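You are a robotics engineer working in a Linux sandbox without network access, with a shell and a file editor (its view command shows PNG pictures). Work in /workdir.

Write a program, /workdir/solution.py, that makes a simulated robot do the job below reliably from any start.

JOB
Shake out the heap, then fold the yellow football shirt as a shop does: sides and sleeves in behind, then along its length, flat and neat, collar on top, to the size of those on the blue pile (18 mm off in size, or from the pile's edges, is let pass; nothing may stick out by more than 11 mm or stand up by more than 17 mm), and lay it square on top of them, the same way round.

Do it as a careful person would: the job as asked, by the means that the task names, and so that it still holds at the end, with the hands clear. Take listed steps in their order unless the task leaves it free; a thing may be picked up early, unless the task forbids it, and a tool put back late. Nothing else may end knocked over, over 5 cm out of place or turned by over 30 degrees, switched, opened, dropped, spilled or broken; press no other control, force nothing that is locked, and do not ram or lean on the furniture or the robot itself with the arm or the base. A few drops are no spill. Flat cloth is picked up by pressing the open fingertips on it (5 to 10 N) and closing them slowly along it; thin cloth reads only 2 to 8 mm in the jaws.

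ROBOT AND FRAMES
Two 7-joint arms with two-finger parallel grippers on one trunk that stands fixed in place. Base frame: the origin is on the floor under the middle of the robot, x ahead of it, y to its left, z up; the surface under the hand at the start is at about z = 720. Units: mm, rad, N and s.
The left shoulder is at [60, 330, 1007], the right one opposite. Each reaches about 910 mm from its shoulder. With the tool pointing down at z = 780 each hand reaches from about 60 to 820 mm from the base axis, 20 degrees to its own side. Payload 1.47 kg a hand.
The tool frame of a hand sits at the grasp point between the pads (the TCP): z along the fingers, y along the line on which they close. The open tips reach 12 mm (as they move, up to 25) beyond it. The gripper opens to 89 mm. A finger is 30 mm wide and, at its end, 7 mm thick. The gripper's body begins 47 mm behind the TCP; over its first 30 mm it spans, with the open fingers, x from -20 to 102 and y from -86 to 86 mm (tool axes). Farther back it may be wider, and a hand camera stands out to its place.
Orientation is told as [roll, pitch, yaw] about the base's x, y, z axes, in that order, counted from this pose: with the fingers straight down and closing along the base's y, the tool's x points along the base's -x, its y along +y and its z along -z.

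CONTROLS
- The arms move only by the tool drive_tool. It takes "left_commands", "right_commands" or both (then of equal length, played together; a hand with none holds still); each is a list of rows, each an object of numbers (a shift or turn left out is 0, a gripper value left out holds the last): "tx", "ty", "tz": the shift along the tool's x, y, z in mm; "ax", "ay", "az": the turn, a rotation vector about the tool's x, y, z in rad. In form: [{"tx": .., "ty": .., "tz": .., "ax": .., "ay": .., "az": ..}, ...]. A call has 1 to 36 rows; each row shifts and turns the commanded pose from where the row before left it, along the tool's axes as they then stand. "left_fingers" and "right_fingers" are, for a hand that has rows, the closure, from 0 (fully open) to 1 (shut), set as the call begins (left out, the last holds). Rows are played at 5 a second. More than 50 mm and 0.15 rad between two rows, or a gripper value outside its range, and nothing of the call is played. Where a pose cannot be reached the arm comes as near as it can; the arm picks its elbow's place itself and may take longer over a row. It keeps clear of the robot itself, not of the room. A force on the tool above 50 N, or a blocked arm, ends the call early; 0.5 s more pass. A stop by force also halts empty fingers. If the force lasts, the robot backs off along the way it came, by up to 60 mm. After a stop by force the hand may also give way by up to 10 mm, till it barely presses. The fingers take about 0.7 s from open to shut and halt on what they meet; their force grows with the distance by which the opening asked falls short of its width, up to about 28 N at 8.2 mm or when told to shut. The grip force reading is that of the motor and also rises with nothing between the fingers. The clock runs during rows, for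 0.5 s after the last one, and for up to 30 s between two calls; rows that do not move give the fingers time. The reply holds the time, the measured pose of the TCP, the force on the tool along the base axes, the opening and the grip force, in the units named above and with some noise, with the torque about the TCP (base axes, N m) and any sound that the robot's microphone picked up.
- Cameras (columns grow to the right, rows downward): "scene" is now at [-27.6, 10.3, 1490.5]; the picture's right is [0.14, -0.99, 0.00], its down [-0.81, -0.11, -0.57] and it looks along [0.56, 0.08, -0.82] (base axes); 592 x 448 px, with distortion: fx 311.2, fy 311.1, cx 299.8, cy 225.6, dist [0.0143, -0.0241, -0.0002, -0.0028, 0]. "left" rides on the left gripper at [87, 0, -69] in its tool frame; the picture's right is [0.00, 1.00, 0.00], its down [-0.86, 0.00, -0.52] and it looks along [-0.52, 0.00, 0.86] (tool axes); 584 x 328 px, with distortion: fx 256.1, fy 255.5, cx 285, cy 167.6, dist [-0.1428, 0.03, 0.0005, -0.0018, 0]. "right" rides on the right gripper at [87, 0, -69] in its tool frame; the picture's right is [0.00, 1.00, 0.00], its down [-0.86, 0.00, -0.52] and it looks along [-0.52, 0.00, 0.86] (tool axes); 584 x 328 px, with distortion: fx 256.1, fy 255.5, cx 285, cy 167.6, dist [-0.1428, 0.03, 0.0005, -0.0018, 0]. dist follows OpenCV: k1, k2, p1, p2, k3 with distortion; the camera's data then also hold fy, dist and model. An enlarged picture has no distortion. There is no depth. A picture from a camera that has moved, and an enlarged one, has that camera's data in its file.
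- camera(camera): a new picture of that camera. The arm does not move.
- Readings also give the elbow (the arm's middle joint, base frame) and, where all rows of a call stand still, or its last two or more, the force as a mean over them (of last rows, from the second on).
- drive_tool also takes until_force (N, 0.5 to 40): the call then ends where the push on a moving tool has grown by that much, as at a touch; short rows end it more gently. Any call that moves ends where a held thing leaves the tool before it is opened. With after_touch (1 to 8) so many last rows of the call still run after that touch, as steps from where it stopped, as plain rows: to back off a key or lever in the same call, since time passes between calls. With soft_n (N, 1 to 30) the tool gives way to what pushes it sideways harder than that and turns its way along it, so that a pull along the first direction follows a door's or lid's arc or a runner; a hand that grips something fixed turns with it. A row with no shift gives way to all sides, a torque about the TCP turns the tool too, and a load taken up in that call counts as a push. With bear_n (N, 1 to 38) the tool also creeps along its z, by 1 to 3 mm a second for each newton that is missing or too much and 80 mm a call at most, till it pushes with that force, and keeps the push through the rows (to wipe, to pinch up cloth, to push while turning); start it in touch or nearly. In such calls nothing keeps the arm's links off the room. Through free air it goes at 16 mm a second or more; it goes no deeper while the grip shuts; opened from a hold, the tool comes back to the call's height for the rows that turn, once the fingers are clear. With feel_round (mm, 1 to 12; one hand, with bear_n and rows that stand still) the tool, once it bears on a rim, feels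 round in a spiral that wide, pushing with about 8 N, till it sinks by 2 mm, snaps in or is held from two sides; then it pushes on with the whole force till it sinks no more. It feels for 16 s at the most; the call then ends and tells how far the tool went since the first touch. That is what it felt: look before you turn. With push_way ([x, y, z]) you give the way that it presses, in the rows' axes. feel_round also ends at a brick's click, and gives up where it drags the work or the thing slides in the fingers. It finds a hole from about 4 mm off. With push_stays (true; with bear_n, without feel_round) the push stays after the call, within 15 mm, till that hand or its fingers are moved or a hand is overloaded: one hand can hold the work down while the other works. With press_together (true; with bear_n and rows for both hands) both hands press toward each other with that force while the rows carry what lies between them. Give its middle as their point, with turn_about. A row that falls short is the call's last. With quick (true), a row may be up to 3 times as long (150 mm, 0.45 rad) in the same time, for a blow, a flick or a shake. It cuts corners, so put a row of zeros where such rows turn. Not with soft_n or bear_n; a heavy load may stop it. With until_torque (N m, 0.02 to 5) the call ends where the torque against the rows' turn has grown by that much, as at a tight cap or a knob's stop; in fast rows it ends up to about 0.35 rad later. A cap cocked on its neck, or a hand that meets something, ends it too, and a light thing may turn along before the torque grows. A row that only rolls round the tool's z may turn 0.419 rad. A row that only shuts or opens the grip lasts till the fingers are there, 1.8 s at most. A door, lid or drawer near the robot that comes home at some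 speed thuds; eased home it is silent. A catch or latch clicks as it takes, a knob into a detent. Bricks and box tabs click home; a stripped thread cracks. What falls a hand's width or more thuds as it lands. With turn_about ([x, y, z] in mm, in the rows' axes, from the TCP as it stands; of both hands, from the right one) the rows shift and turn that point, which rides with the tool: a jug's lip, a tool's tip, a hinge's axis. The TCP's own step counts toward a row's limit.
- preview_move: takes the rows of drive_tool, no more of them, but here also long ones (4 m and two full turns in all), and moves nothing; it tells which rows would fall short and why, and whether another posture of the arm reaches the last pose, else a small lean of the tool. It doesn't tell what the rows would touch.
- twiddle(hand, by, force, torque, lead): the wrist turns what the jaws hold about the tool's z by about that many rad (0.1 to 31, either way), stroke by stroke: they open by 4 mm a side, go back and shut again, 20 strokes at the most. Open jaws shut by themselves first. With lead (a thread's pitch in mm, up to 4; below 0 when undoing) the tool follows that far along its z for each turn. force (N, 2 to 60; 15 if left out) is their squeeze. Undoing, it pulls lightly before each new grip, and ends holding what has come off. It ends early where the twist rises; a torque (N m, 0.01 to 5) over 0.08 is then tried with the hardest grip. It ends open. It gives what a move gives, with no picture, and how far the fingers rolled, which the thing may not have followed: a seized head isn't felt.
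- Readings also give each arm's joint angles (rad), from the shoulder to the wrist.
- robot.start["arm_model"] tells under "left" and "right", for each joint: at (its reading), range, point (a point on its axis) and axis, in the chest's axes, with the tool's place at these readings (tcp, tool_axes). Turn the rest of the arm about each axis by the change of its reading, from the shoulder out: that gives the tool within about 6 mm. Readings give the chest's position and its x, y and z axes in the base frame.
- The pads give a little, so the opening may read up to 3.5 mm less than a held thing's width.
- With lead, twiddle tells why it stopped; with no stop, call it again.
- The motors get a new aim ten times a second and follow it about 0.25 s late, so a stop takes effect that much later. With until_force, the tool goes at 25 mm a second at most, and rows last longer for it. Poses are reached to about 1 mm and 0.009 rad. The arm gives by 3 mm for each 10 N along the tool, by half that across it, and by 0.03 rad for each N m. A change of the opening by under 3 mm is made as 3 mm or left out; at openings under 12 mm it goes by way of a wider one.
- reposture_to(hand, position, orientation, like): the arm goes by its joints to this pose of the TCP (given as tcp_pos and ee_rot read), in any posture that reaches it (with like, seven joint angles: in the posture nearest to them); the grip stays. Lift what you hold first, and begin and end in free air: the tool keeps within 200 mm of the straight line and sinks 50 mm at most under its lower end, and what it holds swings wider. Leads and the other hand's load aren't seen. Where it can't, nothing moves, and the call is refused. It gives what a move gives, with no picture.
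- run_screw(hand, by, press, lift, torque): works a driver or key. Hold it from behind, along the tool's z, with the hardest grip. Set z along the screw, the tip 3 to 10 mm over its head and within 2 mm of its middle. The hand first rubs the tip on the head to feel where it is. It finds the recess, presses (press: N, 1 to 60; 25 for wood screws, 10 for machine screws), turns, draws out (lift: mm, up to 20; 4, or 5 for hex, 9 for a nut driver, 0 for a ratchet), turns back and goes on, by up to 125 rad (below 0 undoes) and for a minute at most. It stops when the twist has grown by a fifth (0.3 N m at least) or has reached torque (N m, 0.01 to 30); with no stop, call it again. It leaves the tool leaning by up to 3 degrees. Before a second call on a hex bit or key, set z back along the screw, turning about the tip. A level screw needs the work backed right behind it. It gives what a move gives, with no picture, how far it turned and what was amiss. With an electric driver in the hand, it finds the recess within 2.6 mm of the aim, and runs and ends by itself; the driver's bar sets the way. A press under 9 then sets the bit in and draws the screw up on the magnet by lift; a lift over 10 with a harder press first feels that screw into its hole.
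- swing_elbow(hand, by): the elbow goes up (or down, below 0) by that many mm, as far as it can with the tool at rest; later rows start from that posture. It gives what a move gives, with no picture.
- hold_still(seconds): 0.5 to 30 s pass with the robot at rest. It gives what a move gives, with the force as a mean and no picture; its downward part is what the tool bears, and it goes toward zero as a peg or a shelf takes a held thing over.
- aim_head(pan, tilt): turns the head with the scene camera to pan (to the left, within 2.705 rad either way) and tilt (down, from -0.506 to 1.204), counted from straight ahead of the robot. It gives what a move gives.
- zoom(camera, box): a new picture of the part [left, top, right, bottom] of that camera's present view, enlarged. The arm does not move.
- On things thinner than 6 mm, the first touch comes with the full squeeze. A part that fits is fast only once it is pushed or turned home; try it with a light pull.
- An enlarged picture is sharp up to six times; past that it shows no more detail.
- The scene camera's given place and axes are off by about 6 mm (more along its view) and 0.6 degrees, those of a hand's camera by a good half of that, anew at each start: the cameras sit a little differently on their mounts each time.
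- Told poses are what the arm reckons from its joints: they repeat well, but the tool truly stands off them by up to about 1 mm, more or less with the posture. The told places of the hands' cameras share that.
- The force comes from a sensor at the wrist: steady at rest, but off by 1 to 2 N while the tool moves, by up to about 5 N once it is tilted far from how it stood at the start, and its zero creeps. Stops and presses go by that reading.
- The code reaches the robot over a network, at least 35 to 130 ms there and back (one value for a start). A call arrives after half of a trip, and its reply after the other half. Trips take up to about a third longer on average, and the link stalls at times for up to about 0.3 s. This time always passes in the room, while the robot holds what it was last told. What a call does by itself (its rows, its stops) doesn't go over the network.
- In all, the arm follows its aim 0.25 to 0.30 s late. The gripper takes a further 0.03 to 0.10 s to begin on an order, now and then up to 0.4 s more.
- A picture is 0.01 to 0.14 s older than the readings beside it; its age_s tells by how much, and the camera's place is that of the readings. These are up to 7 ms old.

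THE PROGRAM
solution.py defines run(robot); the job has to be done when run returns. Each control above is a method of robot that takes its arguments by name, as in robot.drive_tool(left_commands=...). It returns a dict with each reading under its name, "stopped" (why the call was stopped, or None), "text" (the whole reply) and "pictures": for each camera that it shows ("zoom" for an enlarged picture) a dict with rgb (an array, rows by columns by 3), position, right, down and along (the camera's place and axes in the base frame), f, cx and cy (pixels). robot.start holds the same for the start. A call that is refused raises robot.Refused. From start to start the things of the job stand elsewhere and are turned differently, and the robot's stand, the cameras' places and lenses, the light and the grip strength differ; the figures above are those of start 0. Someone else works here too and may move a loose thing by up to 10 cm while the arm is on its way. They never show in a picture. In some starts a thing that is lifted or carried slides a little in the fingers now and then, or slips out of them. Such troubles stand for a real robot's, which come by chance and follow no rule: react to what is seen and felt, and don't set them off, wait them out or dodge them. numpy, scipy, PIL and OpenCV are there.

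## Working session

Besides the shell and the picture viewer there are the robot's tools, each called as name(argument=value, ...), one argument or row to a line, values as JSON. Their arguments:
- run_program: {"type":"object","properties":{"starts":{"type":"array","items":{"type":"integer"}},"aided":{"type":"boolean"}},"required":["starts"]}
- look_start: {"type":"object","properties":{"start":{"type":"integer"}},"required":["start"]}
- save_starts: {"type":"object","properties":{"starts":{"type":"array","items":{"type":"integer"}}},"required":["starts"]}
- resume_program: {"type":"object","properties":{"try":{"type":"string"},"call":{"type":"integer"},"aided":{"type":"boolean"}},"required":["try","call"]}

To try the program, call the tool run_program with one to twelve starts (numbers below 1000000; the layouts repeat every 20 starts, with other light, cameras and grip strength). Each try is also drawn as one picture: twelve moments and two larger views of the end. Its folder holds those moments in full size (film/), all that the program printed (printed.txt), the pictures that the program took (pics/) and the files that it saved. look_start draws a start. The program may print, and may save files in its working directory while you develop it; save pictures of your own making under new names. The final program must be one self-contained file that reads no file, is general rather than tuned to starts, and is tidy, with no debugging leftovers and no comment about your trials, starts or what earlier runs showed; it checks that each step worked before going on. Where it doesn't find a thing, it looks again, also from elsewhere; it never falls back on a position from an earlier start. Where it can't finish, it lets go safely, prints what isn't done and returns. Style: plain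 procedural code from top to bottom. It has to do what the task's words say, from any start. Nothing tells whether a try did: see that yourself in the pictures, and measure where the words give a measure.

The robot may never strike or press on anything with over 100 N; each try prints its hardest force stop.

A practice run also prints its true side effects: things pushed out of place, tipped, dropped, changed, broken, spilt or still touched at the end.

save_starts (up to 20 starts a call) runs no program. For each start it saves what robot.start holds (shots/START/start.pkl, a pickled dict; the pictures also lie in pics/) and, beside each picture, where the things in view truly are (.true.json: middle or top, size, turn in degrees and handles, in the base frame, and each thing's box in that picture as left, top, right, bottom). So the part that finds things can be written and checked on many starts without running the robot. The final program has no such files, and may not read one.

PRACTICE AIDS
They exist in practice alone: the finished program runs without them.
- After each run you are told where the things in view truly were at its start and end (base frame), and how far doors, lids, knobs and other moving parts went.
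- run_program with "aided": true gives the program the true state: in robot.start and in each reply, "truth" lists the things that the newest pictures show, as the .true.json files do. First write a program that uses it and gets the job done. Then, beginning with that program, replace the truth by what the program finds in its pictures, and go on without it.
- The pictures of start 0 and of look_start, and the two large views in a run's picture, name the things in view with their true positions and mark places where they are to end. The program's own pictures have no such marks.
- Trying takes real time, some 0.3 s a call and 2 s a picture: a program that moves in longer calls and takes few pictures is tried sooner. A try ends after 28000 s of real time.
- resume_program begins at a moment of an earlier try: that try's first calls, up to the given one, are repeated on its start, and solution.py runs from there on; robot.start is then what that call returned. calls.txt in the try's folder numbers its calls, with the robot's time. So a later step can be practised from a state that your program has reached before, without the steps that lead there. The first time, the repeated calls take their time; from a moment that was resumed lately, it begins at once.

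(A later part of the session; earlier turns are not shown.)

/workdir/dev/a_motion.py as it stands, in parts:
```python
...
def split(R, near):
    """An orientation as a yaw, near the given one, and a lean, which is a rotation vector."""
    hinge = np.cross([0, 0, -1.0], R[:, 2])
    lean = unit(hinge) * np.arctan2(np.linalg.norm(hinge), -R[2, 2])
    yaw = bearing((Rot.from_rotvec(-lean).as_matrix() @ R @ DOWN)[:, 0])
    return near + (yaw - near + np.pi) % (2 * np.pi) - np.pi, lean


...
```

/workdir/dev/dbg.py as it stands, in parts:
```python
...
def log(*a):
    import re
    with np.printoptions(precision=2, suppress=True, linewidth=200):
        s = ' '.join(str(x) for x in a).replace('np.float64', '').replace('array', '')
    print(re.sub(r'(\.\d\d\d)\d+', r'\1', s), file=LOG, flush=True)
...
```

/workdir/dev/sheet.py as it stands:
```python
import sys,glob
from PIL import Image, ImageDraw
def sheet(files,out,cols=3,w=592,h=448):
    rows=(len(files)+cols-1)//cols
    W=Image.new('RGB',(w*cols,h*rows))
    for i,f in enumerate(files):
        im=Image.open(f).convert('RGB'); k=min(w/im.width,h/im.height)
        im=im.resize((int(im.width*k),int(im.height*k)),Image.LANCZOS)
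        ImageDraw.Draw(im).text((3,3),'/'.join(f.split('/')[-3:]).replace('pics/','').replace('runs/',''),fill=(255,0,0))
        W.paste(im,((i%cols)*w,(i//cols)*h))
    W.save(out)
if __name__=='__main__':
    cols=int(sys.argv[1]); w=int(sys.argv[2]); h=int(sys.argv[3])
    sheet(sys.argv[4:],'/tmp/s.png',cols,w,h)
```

View /tmp/s.png

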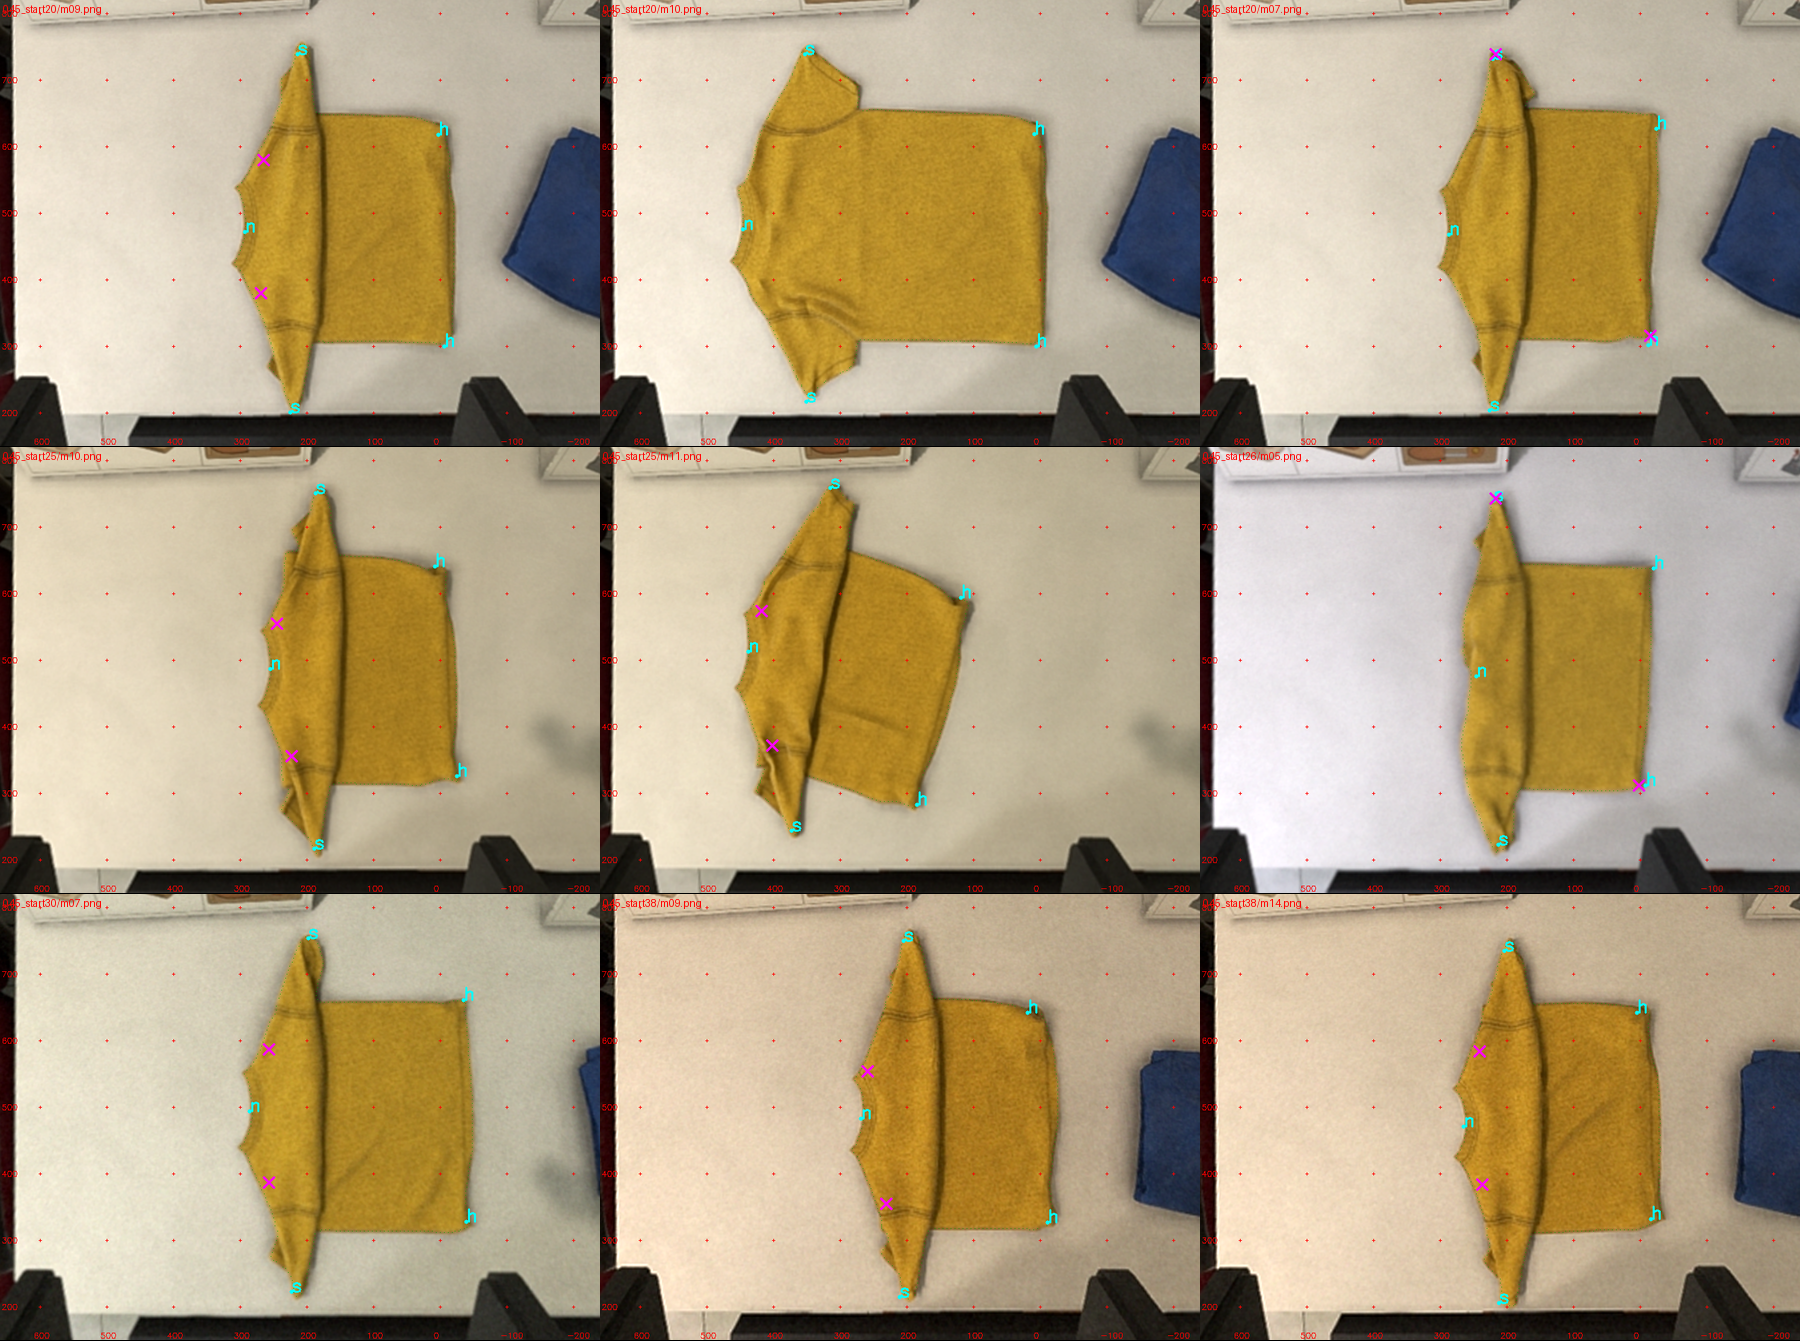

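```bash
cd /workdir/dev; cat > /tmp/leans.py <<'E'
import re,glob,numpy as np
rows=[]
for f in sorted(glob.glob('/workdir/runs/04[015]*/log.txt')):
    L=[l for l in open(f) if re.match(r'(look|crosswise|shut|MISSED|taut|fold|state|packet|strip)',l)]
    ctx=''
    for i,l in enumerate(L):
        if l.startswith(('fold','state','packet','strip')): ctx=' '.join(l.split()[:2]) if l.startswith(('fold','state')) else l.split()[0]
        if l.startswith('shut'):
            n=list(map(float,re.findall(r'-?\d+\.?\d*',l)))
            k=len(n)//7
            if len(n)%7: continue
            for j in range(k):
                rows.append((ctx,n[j],n[k+3*j:k+3*j+3],np.linalg.norm(n[4*k+3*j:4*k+3*j+3]),n[4*k+3*j:4*k+3*j+3],j))
for lo,hi in ((0,.05),(.05,.15),(.15,.25),(.25,.35),(.35,.45),(.45,.55),(.55,.65),(.65,2)):
    r=[x for x in rows if lo<=x[3]<hi]
    print(lo,hi,len(r),sum(x[1]>1 for x in r), sorted(set(x[0] for x in r)))
for x in rows:
    if x[0]=='fold -1' and x[5]==0: print(x)
E
python3 /tmp/leans.py; cat mockall.py; sed -n 1,200p mock.py
```

```text
0 0.05 582 565 ['fold -1', 'fold 1', 'state away', 'state crosswise', 'state drawn', 'state heap', 'state lifted']
0.05 0.15 22 22 ['state away', 'state crosswise', 'state drawn']
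0.15 0.25 35 31 ['packet', 'state away', 'state crosswise', 'state drawn', 'strip']
0.25 0.35 10 10 ['state away', 'state crosswise', 'state drawn']
0.35 0.45 0 0 []
0.45 0.55 5 1 ['fold -1', 'state heap']
0.55 0.65 2 1 ['fold -1']
0.65 2 14 5 ['fold -1', 'state crosswise']
('fold -1', 1.5, [241.47, 351.46, 730.77], np.float64(0.7200694410957876), [0.72, -0.01, 0.0], 0)
('fold -1', 2.0, [237.36, 339.12, 730.42], np.float64(0.7202777242147642), [0.72, -0.02, 0.0], 0)
('fold -1', 1.1, [236.26, 354.27, 731.25], np.float64(0.7400675644831355), [0.74, 0.01, 0.0], 0)
('fold -1', 2.0, [239.78, 357.91, 730.97], np.float64(0.7400675644831355), [0.74, 0.01, 0.0], 0)
('fold -1', 0.0, [225.22, 375.54, 731.6], np.float64(0.8200609733428362), [0.82, 0.01, 0.0], 0)
('fold -1', 1.5, [238.73, 353.35, 728.45], np.float64(0.580086200490927), [-0.58, 0.01, 0.0], 0)
('fold -1', 0.0, [235.29, 316.66, 730.67], np.float64(0.7202777242147642), [-0.72, -0.02, -0.0], 0)
('fold -1', 0.0, [245.06, 316.41, 729.83], np.float64(0.68), [-0.68, 0.0, 0.0], 0)
('fold -1', 0.0, [236.03, 314.89, 730.28], np.float64(0.7000714249274854), [-0.7, 0.01, 0.0], 0)
('fold -1', 1.9, [235.44, 366.36, 731.59], np.float64(0.7800640999302557), [0.78, 0.01, 0.0], 0)
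('fold -1', 0.0, [229.54, 348.79, 730.96], np.float64(0.74), [0.74, 0.0, 0.0], 0)
('fold -1', 0.0, [236.1, 357.97, 731.51], np.float64(0.7800640999302557), [0.78, -0.01, 0.0], 0)
('fold -1', 0.0, [223.22, 361.07, 732.44], np.float64(0.8205485969764374), [0.82, -0.03, 0.0], 0)
('fold -1', 0.0, [247.57, 344.82, 728.0], np.float64(0.5608029957123981), [-0.56, 0.03, 0.0], 0)
('fold -1', 2.4, [255.36, 345.86, 727.8], np.float64(0.521536192416212), [-0.52, 0.04, 0.0], 0)
('fold -1', 0.0, [246.63, 364.45, 729.9], np.float64(0.52), [-0.52, -0.0, -0.0], 0)
('fold -1', 0.0, [255.84, 363.57, 727.61], np.float64(0.5000999900019995), [-0.5, 0.01, 0.0], 0)
('fold -1', 0.0, [250.93, 371.94, 729.01], np.float64(0.4801041553663121), [-0.48, 0.01, 0.0], 0)
import sys; sys.path.insert(0,'/workdir/dev')
import mock, numpy as np, os, importlib.util
from PIL import Image
R='/workdir/runs/040_start17/'
tex=[np.array(Image.open(R+'v%02d.png'%k).convert('RGB')) for k in (1,2,2,3,3,7,8,10,11,12,13,14,14)]
os.system('rm -rf /tmp/mock; mkdir -p /tmp/mock'); os.chdir('/tmp/mock')
spec=importlib.util.spec_from_file_location('sol','/workdir/solution.py'); m=importlib.util.module_from_spec(spec); spec.loader.exec_module(m)
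r=mock.Robot(0,tex)
look=m.look; n=[0]
def look2(*a,**k):
    n[0]+=1; r.tex=[tex[min(n[0]-1,len(tex)-1)]]; return look(*a,**k)
m.look=look2
m.find_pile=lambda: (np.array([float(sys.argv[1]),float(sys.argv[2])]), m.heading(np.radians(float(sys.argv[3]))))
m.run(r); print('done',r.n,r.t)
"""Kinematic stand-in for the robot: checks row limits and joint limits, renders a flat picture of the table."""
import sys, os, copy, pickle, importlib.util
import numpy as np, cv2
from PIL import Image
from scipy.spatial.transform import Rotation as Rot
import kin
class Refused(Exception): pass
def jac(h,q):
    m=kin.D['arm_model'][h]; R=np.eye(3); t=np.zeros(3); P=[];A=[]
    for i in range(7):
        p=np.array(m['point'][i]); a=np.array(m['axis'][i]); a=a/np.linalg.norm(a)
        P.append(R@p+t); A.append(R@a)
        Q=kin.rotm(a,q[i]-m['at'][i]); t=t+R@(p-Q@p); R=R@Q
    e=R@np.array(m['tcp'])+t
    J=np.array([np.r_[np.cross(a,e-p),200*a] for p,a in zip(P,A)]).T
    E=Rot.from_matrix(R@np.array(m['tool_axes']).T).as_matrix()
    return e+[0,0,1007],E,J,np.array(P)+[0,0,1007]
class Robot:
    Refused=Refused
    def __init__(s,start,tex):
        s.start=pickle.load(open(f'/workdir/shots/{start}/start.pkl','rb'))
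        s.q={h:np.array(s.start[h+'_joint angles']) for h in ('left','right')}
        s.cmd={h:jac(h,s.q[h])[:2] for h in s.q}; s.open={h:88.8 for h in s.q}; s.t=0; s.tex=tex; s.k=0; s.n=0
        s.head=s.start['head pan, tilt']
    def read(s,text=''):
        r={'time':s.t,'stopped':None,'text':text,'pictures':{},'head pan, tilt':s.head}
        for h in s.q:
            p,R,_,P=jac(h,s.q[h])
            r[h+'_tcp_pos']=np.round(p,1).tolist(); r[h+'_ee_rot']=np.round(Rot.from_matrix(R@kin.DOWN).as_euler('xyz'),3).tolist()
            r[h+'_ft_force']=[0,0,0.];r[h+'_mean force']=[0,0,0.]; r[h+'_opening']=s.open[h]; r[h+'_gripper_force']=0.
            r[h+'_joint angles']=np.round(s.q[h],2).tolist(); r[h+'_elbow']=np.round(P[3]).tolist()
        return r
    def solve(s,h,p,R):
        q=s.q[h].copy(); rg=np.array(kin.D['arm_model'][h]['range'])
        for it in range(25):
            e,E,J,P=jac(h,q); err=np.r_[p-e,200*Rot.from_matrix(R@E.T).as_rotvec()]
            if np.linalg.norm(err)<0.2: break
            q=np.clip(q+J.T@np.linalg.solve(J@J.T+20*np.eye(6),err),rg[:,0],rg[:,1])
        dq=np.abs(q-s.q[h]).max(); s.q[h]=q
        msg=''
        if np.linalg.norm(err)>3: msg+=f' {h} SHORT {np.linalg.norm(err):.0f} at {np.round(p)} q {np.round(q,2)}'
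        if h=='right' and P[2:,1].min()<-480: msg+=f' right arm near WALL {np.round(P[2:,1].min())}'
        if dq>0.6: msg+=f' {h} FAST joint {dq:.2f} at {np.round(p)}'
        return msg
    def drive_tool(s,quick=False,**a):
        s.n+=1; n=0; out=''
        for h in s.q:
            rows=a.get(h+'_commands')
            if not rows: continue
            n=len(rows); assert n<=36
            if h+'_fingers' in a:
                assert 0<=a[h+'_fingers']<=1
                s.open[h]=max(4.0,88.8*(1-a[h+'_fingers']))
            p,R=s.cmd[h]; first=''
            for r in rows:
                t=np.array([r.get(k,0) for k in('tx','ty','tz')]); w=np.array([r.get(k,0) for k in('ax','ay','az')])
                k=3 if quick else 1
                if np.linalg.norm(t)>50*k or np.linalg.norm(w)>0.15*k: raise Refused(f'row too long {t} {w}')
                p=p+R@t; R=R@Rot.from_rotvec(w).as_matrix()
                m=s.solve(h,p,R); first=first or m
            out+=first
            s.cmd[h]=jac(h,s.q[h])[:2] if first else (p,R)
        s.t+=0.2*n+0.6
        if out: print('call',s.n,out)
        r=s.read()
        if 'bear_n' in a:
            for h in s.q: r[h+'_ft_force']=[0,0,a['bear_n']]
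        return r
    def reposture_to(s,hand,position,orientation,like=None):
        s.n+=1; R=Rot.from_euler('xyz',orientation).as_matrix()@kin.DOWN
        q,e=kin.ik(hand,np.array(position,float),R,np.array(like if like is not None else s.q[hand]))
        if e>2: raise Refused('unreachable')
        s.q[hand]=q; s.cmd[hand]=jac(hand,q)[:2]; s.t+=2
        return s.read()
    def hold_still(s,seconds): s.n+=1; s.t+=seconds; return s.read()
    def swing_elbow(s,hand,by): s.n+=1; return s.read()
    def aim_head(s,pan,tilt): s.n+=1; s.t+=1; return s.read()
    def picture(s,camera):
        pic=dict(s.start['pictures'][camera]); H,W=pic['rgb'].shape[:2]
        if camera!='scene':
            p,R=jac(camera,s.q[camera])[:2]
            pic.update(position=p+R@[87,0,-69],right=R@[0,1,0],down=R@[-.856,0,-.517],along=R@[-.517,0,.856])
        pic['dist']=np.zeros(5)
        return pic,H,W
    def render(s,pic,H,W):
        v,u=np.mgrid[:H,:W]
        d=pic['along']+((u-pic['cx'])/pic['f'])[...,None]*pic['right']+((v-pic['cy'])/pic.get('fy',pic['f']))[...,None]*pic['down']
        P=pic['position']+d*((724-pic['position'][2])/np.minimum(d[...,2],-1e-3))[...,None]
        tex=s.tex[min(max(s.k-1,0),len(s.tex)-1)]; c=2.0*400/tex.shape[0]
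        pic['rgb']=cv2.remap(tex,((720-P[...,1])/c).astype(np.float32),((900-P[...,0])/c).astype(np.float32),cv2.INTER_LINEAR,borderValue=(150,150,150))
        return pic
    def camera(s,camera):
        s.n+=1; s.k+=1
        return {'stopped':None,'text':'taken','pictures':{camera:s.render(*s.picture(camera))}}
    def zoom(s,camera,box):
        s.n+=1; pic,H,W=s.picture(camera); l,t,r,b=box
        assert 0<=l<r<=W and 0<=t<b<=H,box
        k=min(W/(r-l),H/(b-t))
        pic.update(f=pic['f']*k,cx=(pic['cx']-(l+r)/2)*k+W/2,cy=(pic['cy']-(t+b)/2)*k+H/2); pic.pop('fy'); pic.pop('dist')
        return {'stopped':None,'text':'taken','pictures':{'zoom':s.render(pic,H,W)}}
if __name__=='__main__':
    tex=[np.array(Image.open(f).convert('RGB')) for f in sys.argv[2:]]
    os.system('rm -rf /tmp/mock; mkdir -p /tmp/mock'); os.chdir('/tmp/mock')
    spec=importlib.util.spec_from_file_location('sol','/workdir/solution.py'); m=importlib.util.module_from_spec(spec); spec.loader.exec_module(m)
    r=Robot(int(sys.argv[1]),tex); m.run(r); print('done',r.n,'calls',round(r.t),'s')
```

```bash
cd /workdir/runs; awk '/^look 5 /,/^look 6 /' 045_start29/log.txt | cut -c1-420; grep -h TEXT 045*/log.txt | sed 's/TEXT [0-9]*//' | cut -c1-150 | sed 's/[0-9]\+/N/g' | sort | uniq -c | sort -rn | head -20
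```

```text
look 5 call 66 t 126.3
state away area 124136.0 number 0.0
fit 0.928 547.591
held [('sleeve', 1), ('hem', -1)] free [('sleeve', -1)]
  #67 t=130.9 r=771 drive_tool {'left_fingers': 0.62, 'right_fingers': 0.62, 'left_commands': 11, 'right_commands': 11, 'quick': True} 
        l [391.7, 373.0, 886.8] [0.0, 0.004, -0.677] F [0.1, 0.1, 0.0] o 33.4 q [-0.337, -0.354, 0.209, 2.634, 0.091, 0.859, 2.264] e [12.9, 302.0, 1300.0]
        r [702.8, -23.3, 891.6] [0.002, -0.052, -1.077] F [0.1, 0.1, -0.1] o 33.8 q [0.456, 1.196, 0.038, 0.391, -0.087, 1.553, -1.593] e [321.2, -200.1, 1066.0]
        TEXT 67 ['right hand out of reach, approached as far as the arm can: row 10 (row 10: the arm is stretched; short by 9.0 mm and 0.017 rad)']
MISSED [33.4, 33.8]
  #68 t=132.5 r=772 drive_tool {'left_fingers': 0.62, 'right_fingers': 0.62, 'left_commands': 1, 'right_commands': 1} 
        l [391.7, 373.0, 886.8] [0.0, 0.004, -0.677] F [0.2, 0.1, 0.3] o 33.4 q [-0.337, -0.353, 0.208, 2.634, 0.091, 0.859, 2.264] e [12.9, 302.0, 1300.0]
        r [703.0, -23.3, 891.1] [0.002, -0.052, -1.077] F [-0.3, 0.3, 0.1] o 33.8 q [0.456, 1.196, 0.038, 0.391, -0.087, 1.552, -1.593] e [321.2, -200.1, 1066.0]
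  #69 t=133.3 r=773 drive_tool {'left_commands': 2, 'right_commands': 2} 
        l [392.3, 373.2, 931.6] [0.002, 0.002, -0.677] F [-0.1, 0.1, 0.0] o 33.4 q [-0.335, -0.431, 0.195, 2.555, 0.093, 1.011, 2.257] e [-7.8, 296.1, 1295.0]
        r [702.0, -23.5, 894.8] [0.002, -0.052, -1.077] F [-0.1, 0.3, 0.1] o 33.4 q [0.463, 1.15, 0.0, 0.466, -0.052, 1.524, -1.599] e [317.8, -200.8, 1078.8]
        TEXT 69 ['right hand out of reach, approached as far as the arm can: row 1 (row 1: the arm is stretched; short by 41.0 mm and 0.0 rad)']
  #70 t=136.0 r=777 reposture_to {'hand': 'right', 'like': [0.3, -0.49, 0, 2.15, 0, 1.47, -1.3], 'position': [(380.0), (-230.0), (1086.0)], 'orientation': [(0.0), (0.0), (-1.570)]} 
        r [379.7, -230.0, 1085.7] [-0.002, 0.0, -1.573] F [0.0, 0.3, -0.4] o 33.8 q [0.312, -0.482, -0.007, 2.155, -0.003, 1.468, -1.262] e [-25.2, -358.0, 1291.0]
  #71 t=139.1 r=780 reposture_to {'hand': 'left', 'like': [0.2, -0.2, 0, 1.26, -0.08, 1.72, 0.18], 'position': [(470.084), (270.0), (1330.423)], 'orientation': [(0.0), (0.349), (3.141)]} 
        l [470.3, 269.8, 1330.9] [0.002, 0.353, -3.142] F [0.1, 0.1, -0.1] o 33.4 q [0.136, -0.192, 0.037, 1.265, -0.052, 1.723, 0.157] e [54.9, 329.1, 1305.1]
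  #72 t=140.5 r=782 drive_tool {'left_fingers': 0.0, 'left_commands': 2} 
        l [470.3, 269.8, 1330.6] [0.002, 0.351, -3.14] F [0.0, 0.0, -0.1] o 88.9 q [0.136, -0.192, 0.037, 1.265, -0.052, 1.723, 0.157] e [54.9, 329.1, 1305.1]
  #73 camera {'camera': 'left'}
        truth [[525.0, 283.0, 722.0], [701.0, 496.0, 736.0], [373.0, 374.0, 726.0], [709.0, -27.0, 726.0]] neck [464.0, 106.0, 722.0] open 0.69 top 752.0
look 6 call 73 t 140.5
     31          ['right hand out of reach, approached as far as the arm can: row N (row N: the arm is stretched; short by N.N mm and N.N rad)']
      5          ['right hand out of reach, approached as far as the arm can: row N (row N: the arm would meet the other arm; short by N.N mm and N.N rad)']
```

```bash
cd /workdir/runs; grep -hE "^(fold|packet|strip)|^ \[" 045*/log.txt 04[0-4]*/log.txt | cut -c1-170 | head -70; cd ../dev; R=../runs; python3 sheet.py 3 600 447 $R/045_start26/m09.png $R/045_start26/m10.png $R/045_start26/m11.png $R/045_start26/m12.png $R/045_start26/c_top.png $R/045_start26/c_hang.png
```

```text
fold 1 tip ((259.158), (368.615)) edge 158.816 line 94 98.053 neck [-12.43 465.35]
fold -1 tip ((-218.644), (354.439)) edge -141.803 line -49.296 -59.097 neck [ 38.78 463.21]
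strip [[-82.82 -84.58 -88.31 -90.05 -91.78 -93.52 -95.25 -94.99 -94.73 -94.46 -98.2 ]
 [ 82.18  88.44  90.71  90.97  91.24  91.5   91.77  94.03  98.3   98.56  96.83]] [ -5.19 473.44]
strip [[-84.63 -87.58 -88.41 -91.24 -92.07 -94.9  -95.73 -94.56 -95.39 -94.22 -98.99]
 [ 80.41  87.58  90.75  91.92  91.09  92.25  91.42  94.59  97.76  98.93  96.1 ]] [ -4.11 468.44]
strip [[-82.08 -86.73 -89.52 -92.18 -92.84 -95.49 -96.15 -94.81 -95.46 -94.12 -98.64]
 [ 81.03  88.37  91.71  91.05  90.4   91.74  91.08  94.42  97.76  99.11  96.45]] [ -3.11 467.46]
fold 1 tip ((252.040), (367.196)) edge 145.144 line 94 99.579 neck [-10.53 467.08]
fold -1 tip ((-213.529), (355.142)) edge -127.723 line -56.702 -60.737 neck [ 41.45 464.3 ]
strip [[-87.61 -93.1  -94.6  -94.1  -93.6  -95.09 -96.59 -94.09 -93.58 -93.08 -94.58]
 [ 89.57  92.07  94.72  95.22  93.72  92.23  94.73  95.23  95.73  96.24  88.74]] [ -6.55 465.43]
packet (([488.52, 387.11]), ([0.04, 1.  ])) [(197.928), (256.470)]
fold 1 tip ((251.893), (356.673)) edge 162.998 line 94 93.342 neck [-18.32 462.55]
fold -1 tip ((-229.350), (359.516)) edge -134.215 line -51.498 -70.031 neck [ 24.58 466.25]
fold -1 tip ((-226.051), (358.763)) edge -130.348 line -52.561 -72.396 neck [ 21.59 468.85]
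strip [[-85.12 -86.76 -90.41 -92.03 -95.65 -97.28 -98.9  -98.52 -98.15 -99.77 -97.4 ]
 [ 77.89  88.27  90.64  93.02  95.39  95.77  96.15  98.52 100.9  101.28  95.65]] [-10.49 472.11]
strip [[ -83.54  -86.92  -92.24  -95.52  -96.86  -98.18  -99.49  -98.8  -100.12  -99.43  -96.74]
 [  81.5    90.19   92.87   95.56   96.25   96.93   97.62   98.3   100.99  101.68   94.36]] [ -9.38 465.46]
fold 1 tip ((253.449), (380.523)) edge 175.736 line 94 96.553 neck [-14.31 462.47]
fold -1 tip ((-224.132), (361.880)) edge -133.880 line -49.911 -66.180 neck [ 31.92 469.14]
fold -1 tip ((-223.260), (358.785)) edge -128.617 line -50.617 -69.105 neck [ 28.41 472.62]
fold -1 tip ((-222.988), (353.971)) edge -125.713 line -51.723 -70.527 neck [ 26.63 473.19]
fold 1 tip ((255.158), (366.930)) edge 172.576 line 94 100.392 neck [ -9.51 470.16]
fold -1 tip ((-225.061), (368.192)) edge -138.961 line -50.427 -61.859 neck [ 38.09 468.17]
strip [[-90.84 -91.43 -94.03 -94.63 -95.19 -93.82 -94.42 -95.01 -95.61 -94.21 -92.8 ]
 [ 92.2   93.64  93.04  94.44  93.85  93.25  94.65  94.06  95.46  96.86  94.27]] [ -8.48 471.32]
packet (([495.11, 387.32]), ([0.02, 1.  ])) [(195.441), (273.465)]
fold 1 tip ((260.656), (374.543)) edge 173.360 line 94 98.752 neck [-11.56 466.71]
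fold -1 tip ((-223.996), (366.110)) edge -136.434 line -50.355 -64.170 neck [ 34.17 468.69]
fold -1 tip ((-229.035), (372.429)) edge -134.431 line -51.796 -65.522 neck [ 31.93 474.48]
fold -1 tip ((-230.083), (374.389)) edge -131.196 line -52.415 -65.390 neck [ 31.8  477.17]
fold 1 tip ((261.222), (370.603)) edge 164.178 line 94 105.011 neck [ -3.74 470.98]
fold -1 tip ((-234.900), (356.104)) edge -145.369 line -44.087 -64.080 neck [ 29.12 471.35]
fold -1 tip ((-234.379), (355.809)) edge -138.830 line -43.607 -65.481 neck [ 26.94 473.46]
strip [[-97.43 -95.95 -94.61 -95.26 -93.92 -94.57 -95.23 -93.89 -94.54 -93.2  -89.73]
 [ 90.22  95.69  95.04  94.38  95.73  95.07  94.42  93.77  95.11  94.45  89.81]] [-23.88 476.89]
fold 1 tip ((256.998), (372.944)) edge 161.930 line 94 103.166 neck [ -6.04 467.08]
fold -1 tip ((-225.265), (358.952)) edge -136.872 line -50.850 -62.920 neck [ 34.78 469.62]
fold -1 tip ((-225.260), (356.400)) edge -134.218 line -51.149 -63.325 neck [ 34.26 470.94]
fold -1 tip ((-221.264), (365.058)) edge -133.036 line -52.112 -65.619 neck [ 31.21 472.93]
fold 1 tip ((257.208), (362.627)) edge 175.277 line 94 97.426 neck [-13.22 466.12]
fold -1 tip ((-231.907), (356.239)) edge -132.747 line -52.133 -72.849 neck [ 24.44 472.81]
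strip [[ -90.49  -92.6   -94.71  -98.82  -98.93 -101.03 -101.14  -99.25  -99.36  -97.47  -99.57]
 [  92.52   96.41   96.3    96.19   98.09   97.98   97.87   99.76   99.65  103.54   97.44]] [ -2.12 479.59]
packet (([498., 337.]), ([0., 1.])) 205.0 239.000
fold 1 tip ((267.412), (356.142)) edge 166.670 line 94 113.900 neck [  7.38 461.9 ]
fold -1 tip ((-236.779), (352.841)) edge -119.096 line -56.955 -67.996 neck [ 30.49 465.37]
strip [[ -95.74  -99.81 -101.79 -101.76 -101.74 -103.71 -103.69 -103.67 -103.64 -103.52  -99.5 ]
 [  91.62   95.45  101.66  103.68  105.7   105.73  103.75  101.78  101.8   103.62   99.85]] [ -5.51 466.94]
packet (([503.67, 328.21]), ([0.06, 1.  ])) 213.565 252.371
packet (([479.44, 356.38]), ([-0.05,  1.  ])) [(217.059), (240.554)]
packet (([479.48, 356.22]), ([-0.05,  1.  ])) [(217.099), (240.743)]
packet (([479.53, 355.32]), ([-0.05,  1.  ])) [(217.099), (238.745)]
```

View /tmp/s.png

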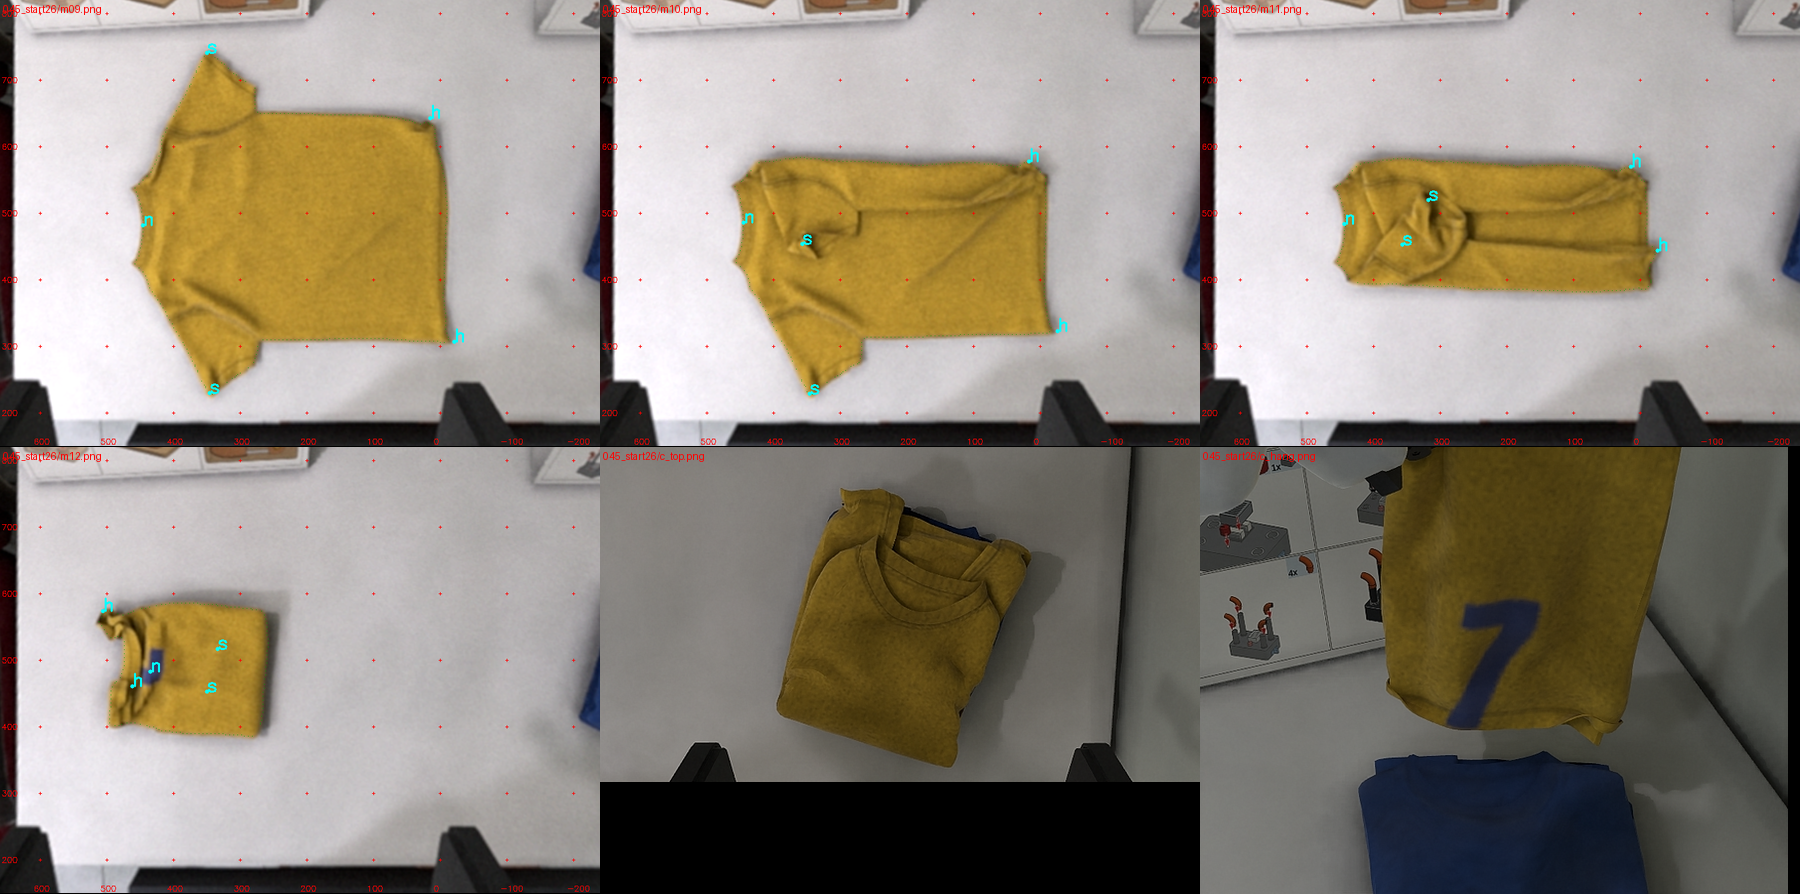

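```bash
cd /workdir/dev; python3 judge.py 044 045 2>&1 | cut -c1-220; cat e44.py | head -60
```

```text
044_start0a  223 x 273  turn 0.7 | L +6 R +0 near +23 far +5 | out L 1 R 6 n 5  z med 790 top 800 true 802 | pile est off u -3 v -0 -0.9
044_start0b  224 x 273  turn 0.0 | L +6 R +2 near +23 far +5 | out L 1 R 6 n 5  z med 790 top 800 true 797 | pile est off u -3 v -0 -0.9
045_start26  209 x 254  turn -1.5 | L -6 R -2 near +13 far -4 | out L 2 R 7 n 1  z med 790 top 804 true 801 | pile est off u 1 v -3 -0.5
def measure(pile, tag):
    S['tag'] = tag
    look_down(pile[0]); dbg_end(pile)
def run(robot):
    S.update(robot=robot, last=robot.start, aim={})
    dbg_begin()
    park(); pile = find_pile()
    end = bearing(pile[1])
    def rel():
        move(pair(spot(pile, 0, -100), 780, 140, end), step=5, fingers={h: 0.7 for h in HANDS})
        move(pair(spot(pile, 0, -122), 786, 140, end), pair(spot(pile, 0, -135), 860, 140, end), step=15)
    S.update(release=rel, endv=-88, endz=780)
    lay_on_pile(pile, True)
    park(); measure(pile, 'a')
    for v, w in ((-80, 150), (-100, 150), (-10, 140)):
        move(pair(spot(pile, 0, v), 860, w, end), step=110, fingers={h: 1 for h in HANDS})
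        move(pair(spot(pile, 0, v), 785, w, end))
        stay(HANDS, 2, bear_n=8)
        log('pat', [tips(h) for h in HANDS])
        move(pair(spot(pile, 0, v), 860, w, end))
    park(); measure(pile, 'b')
```

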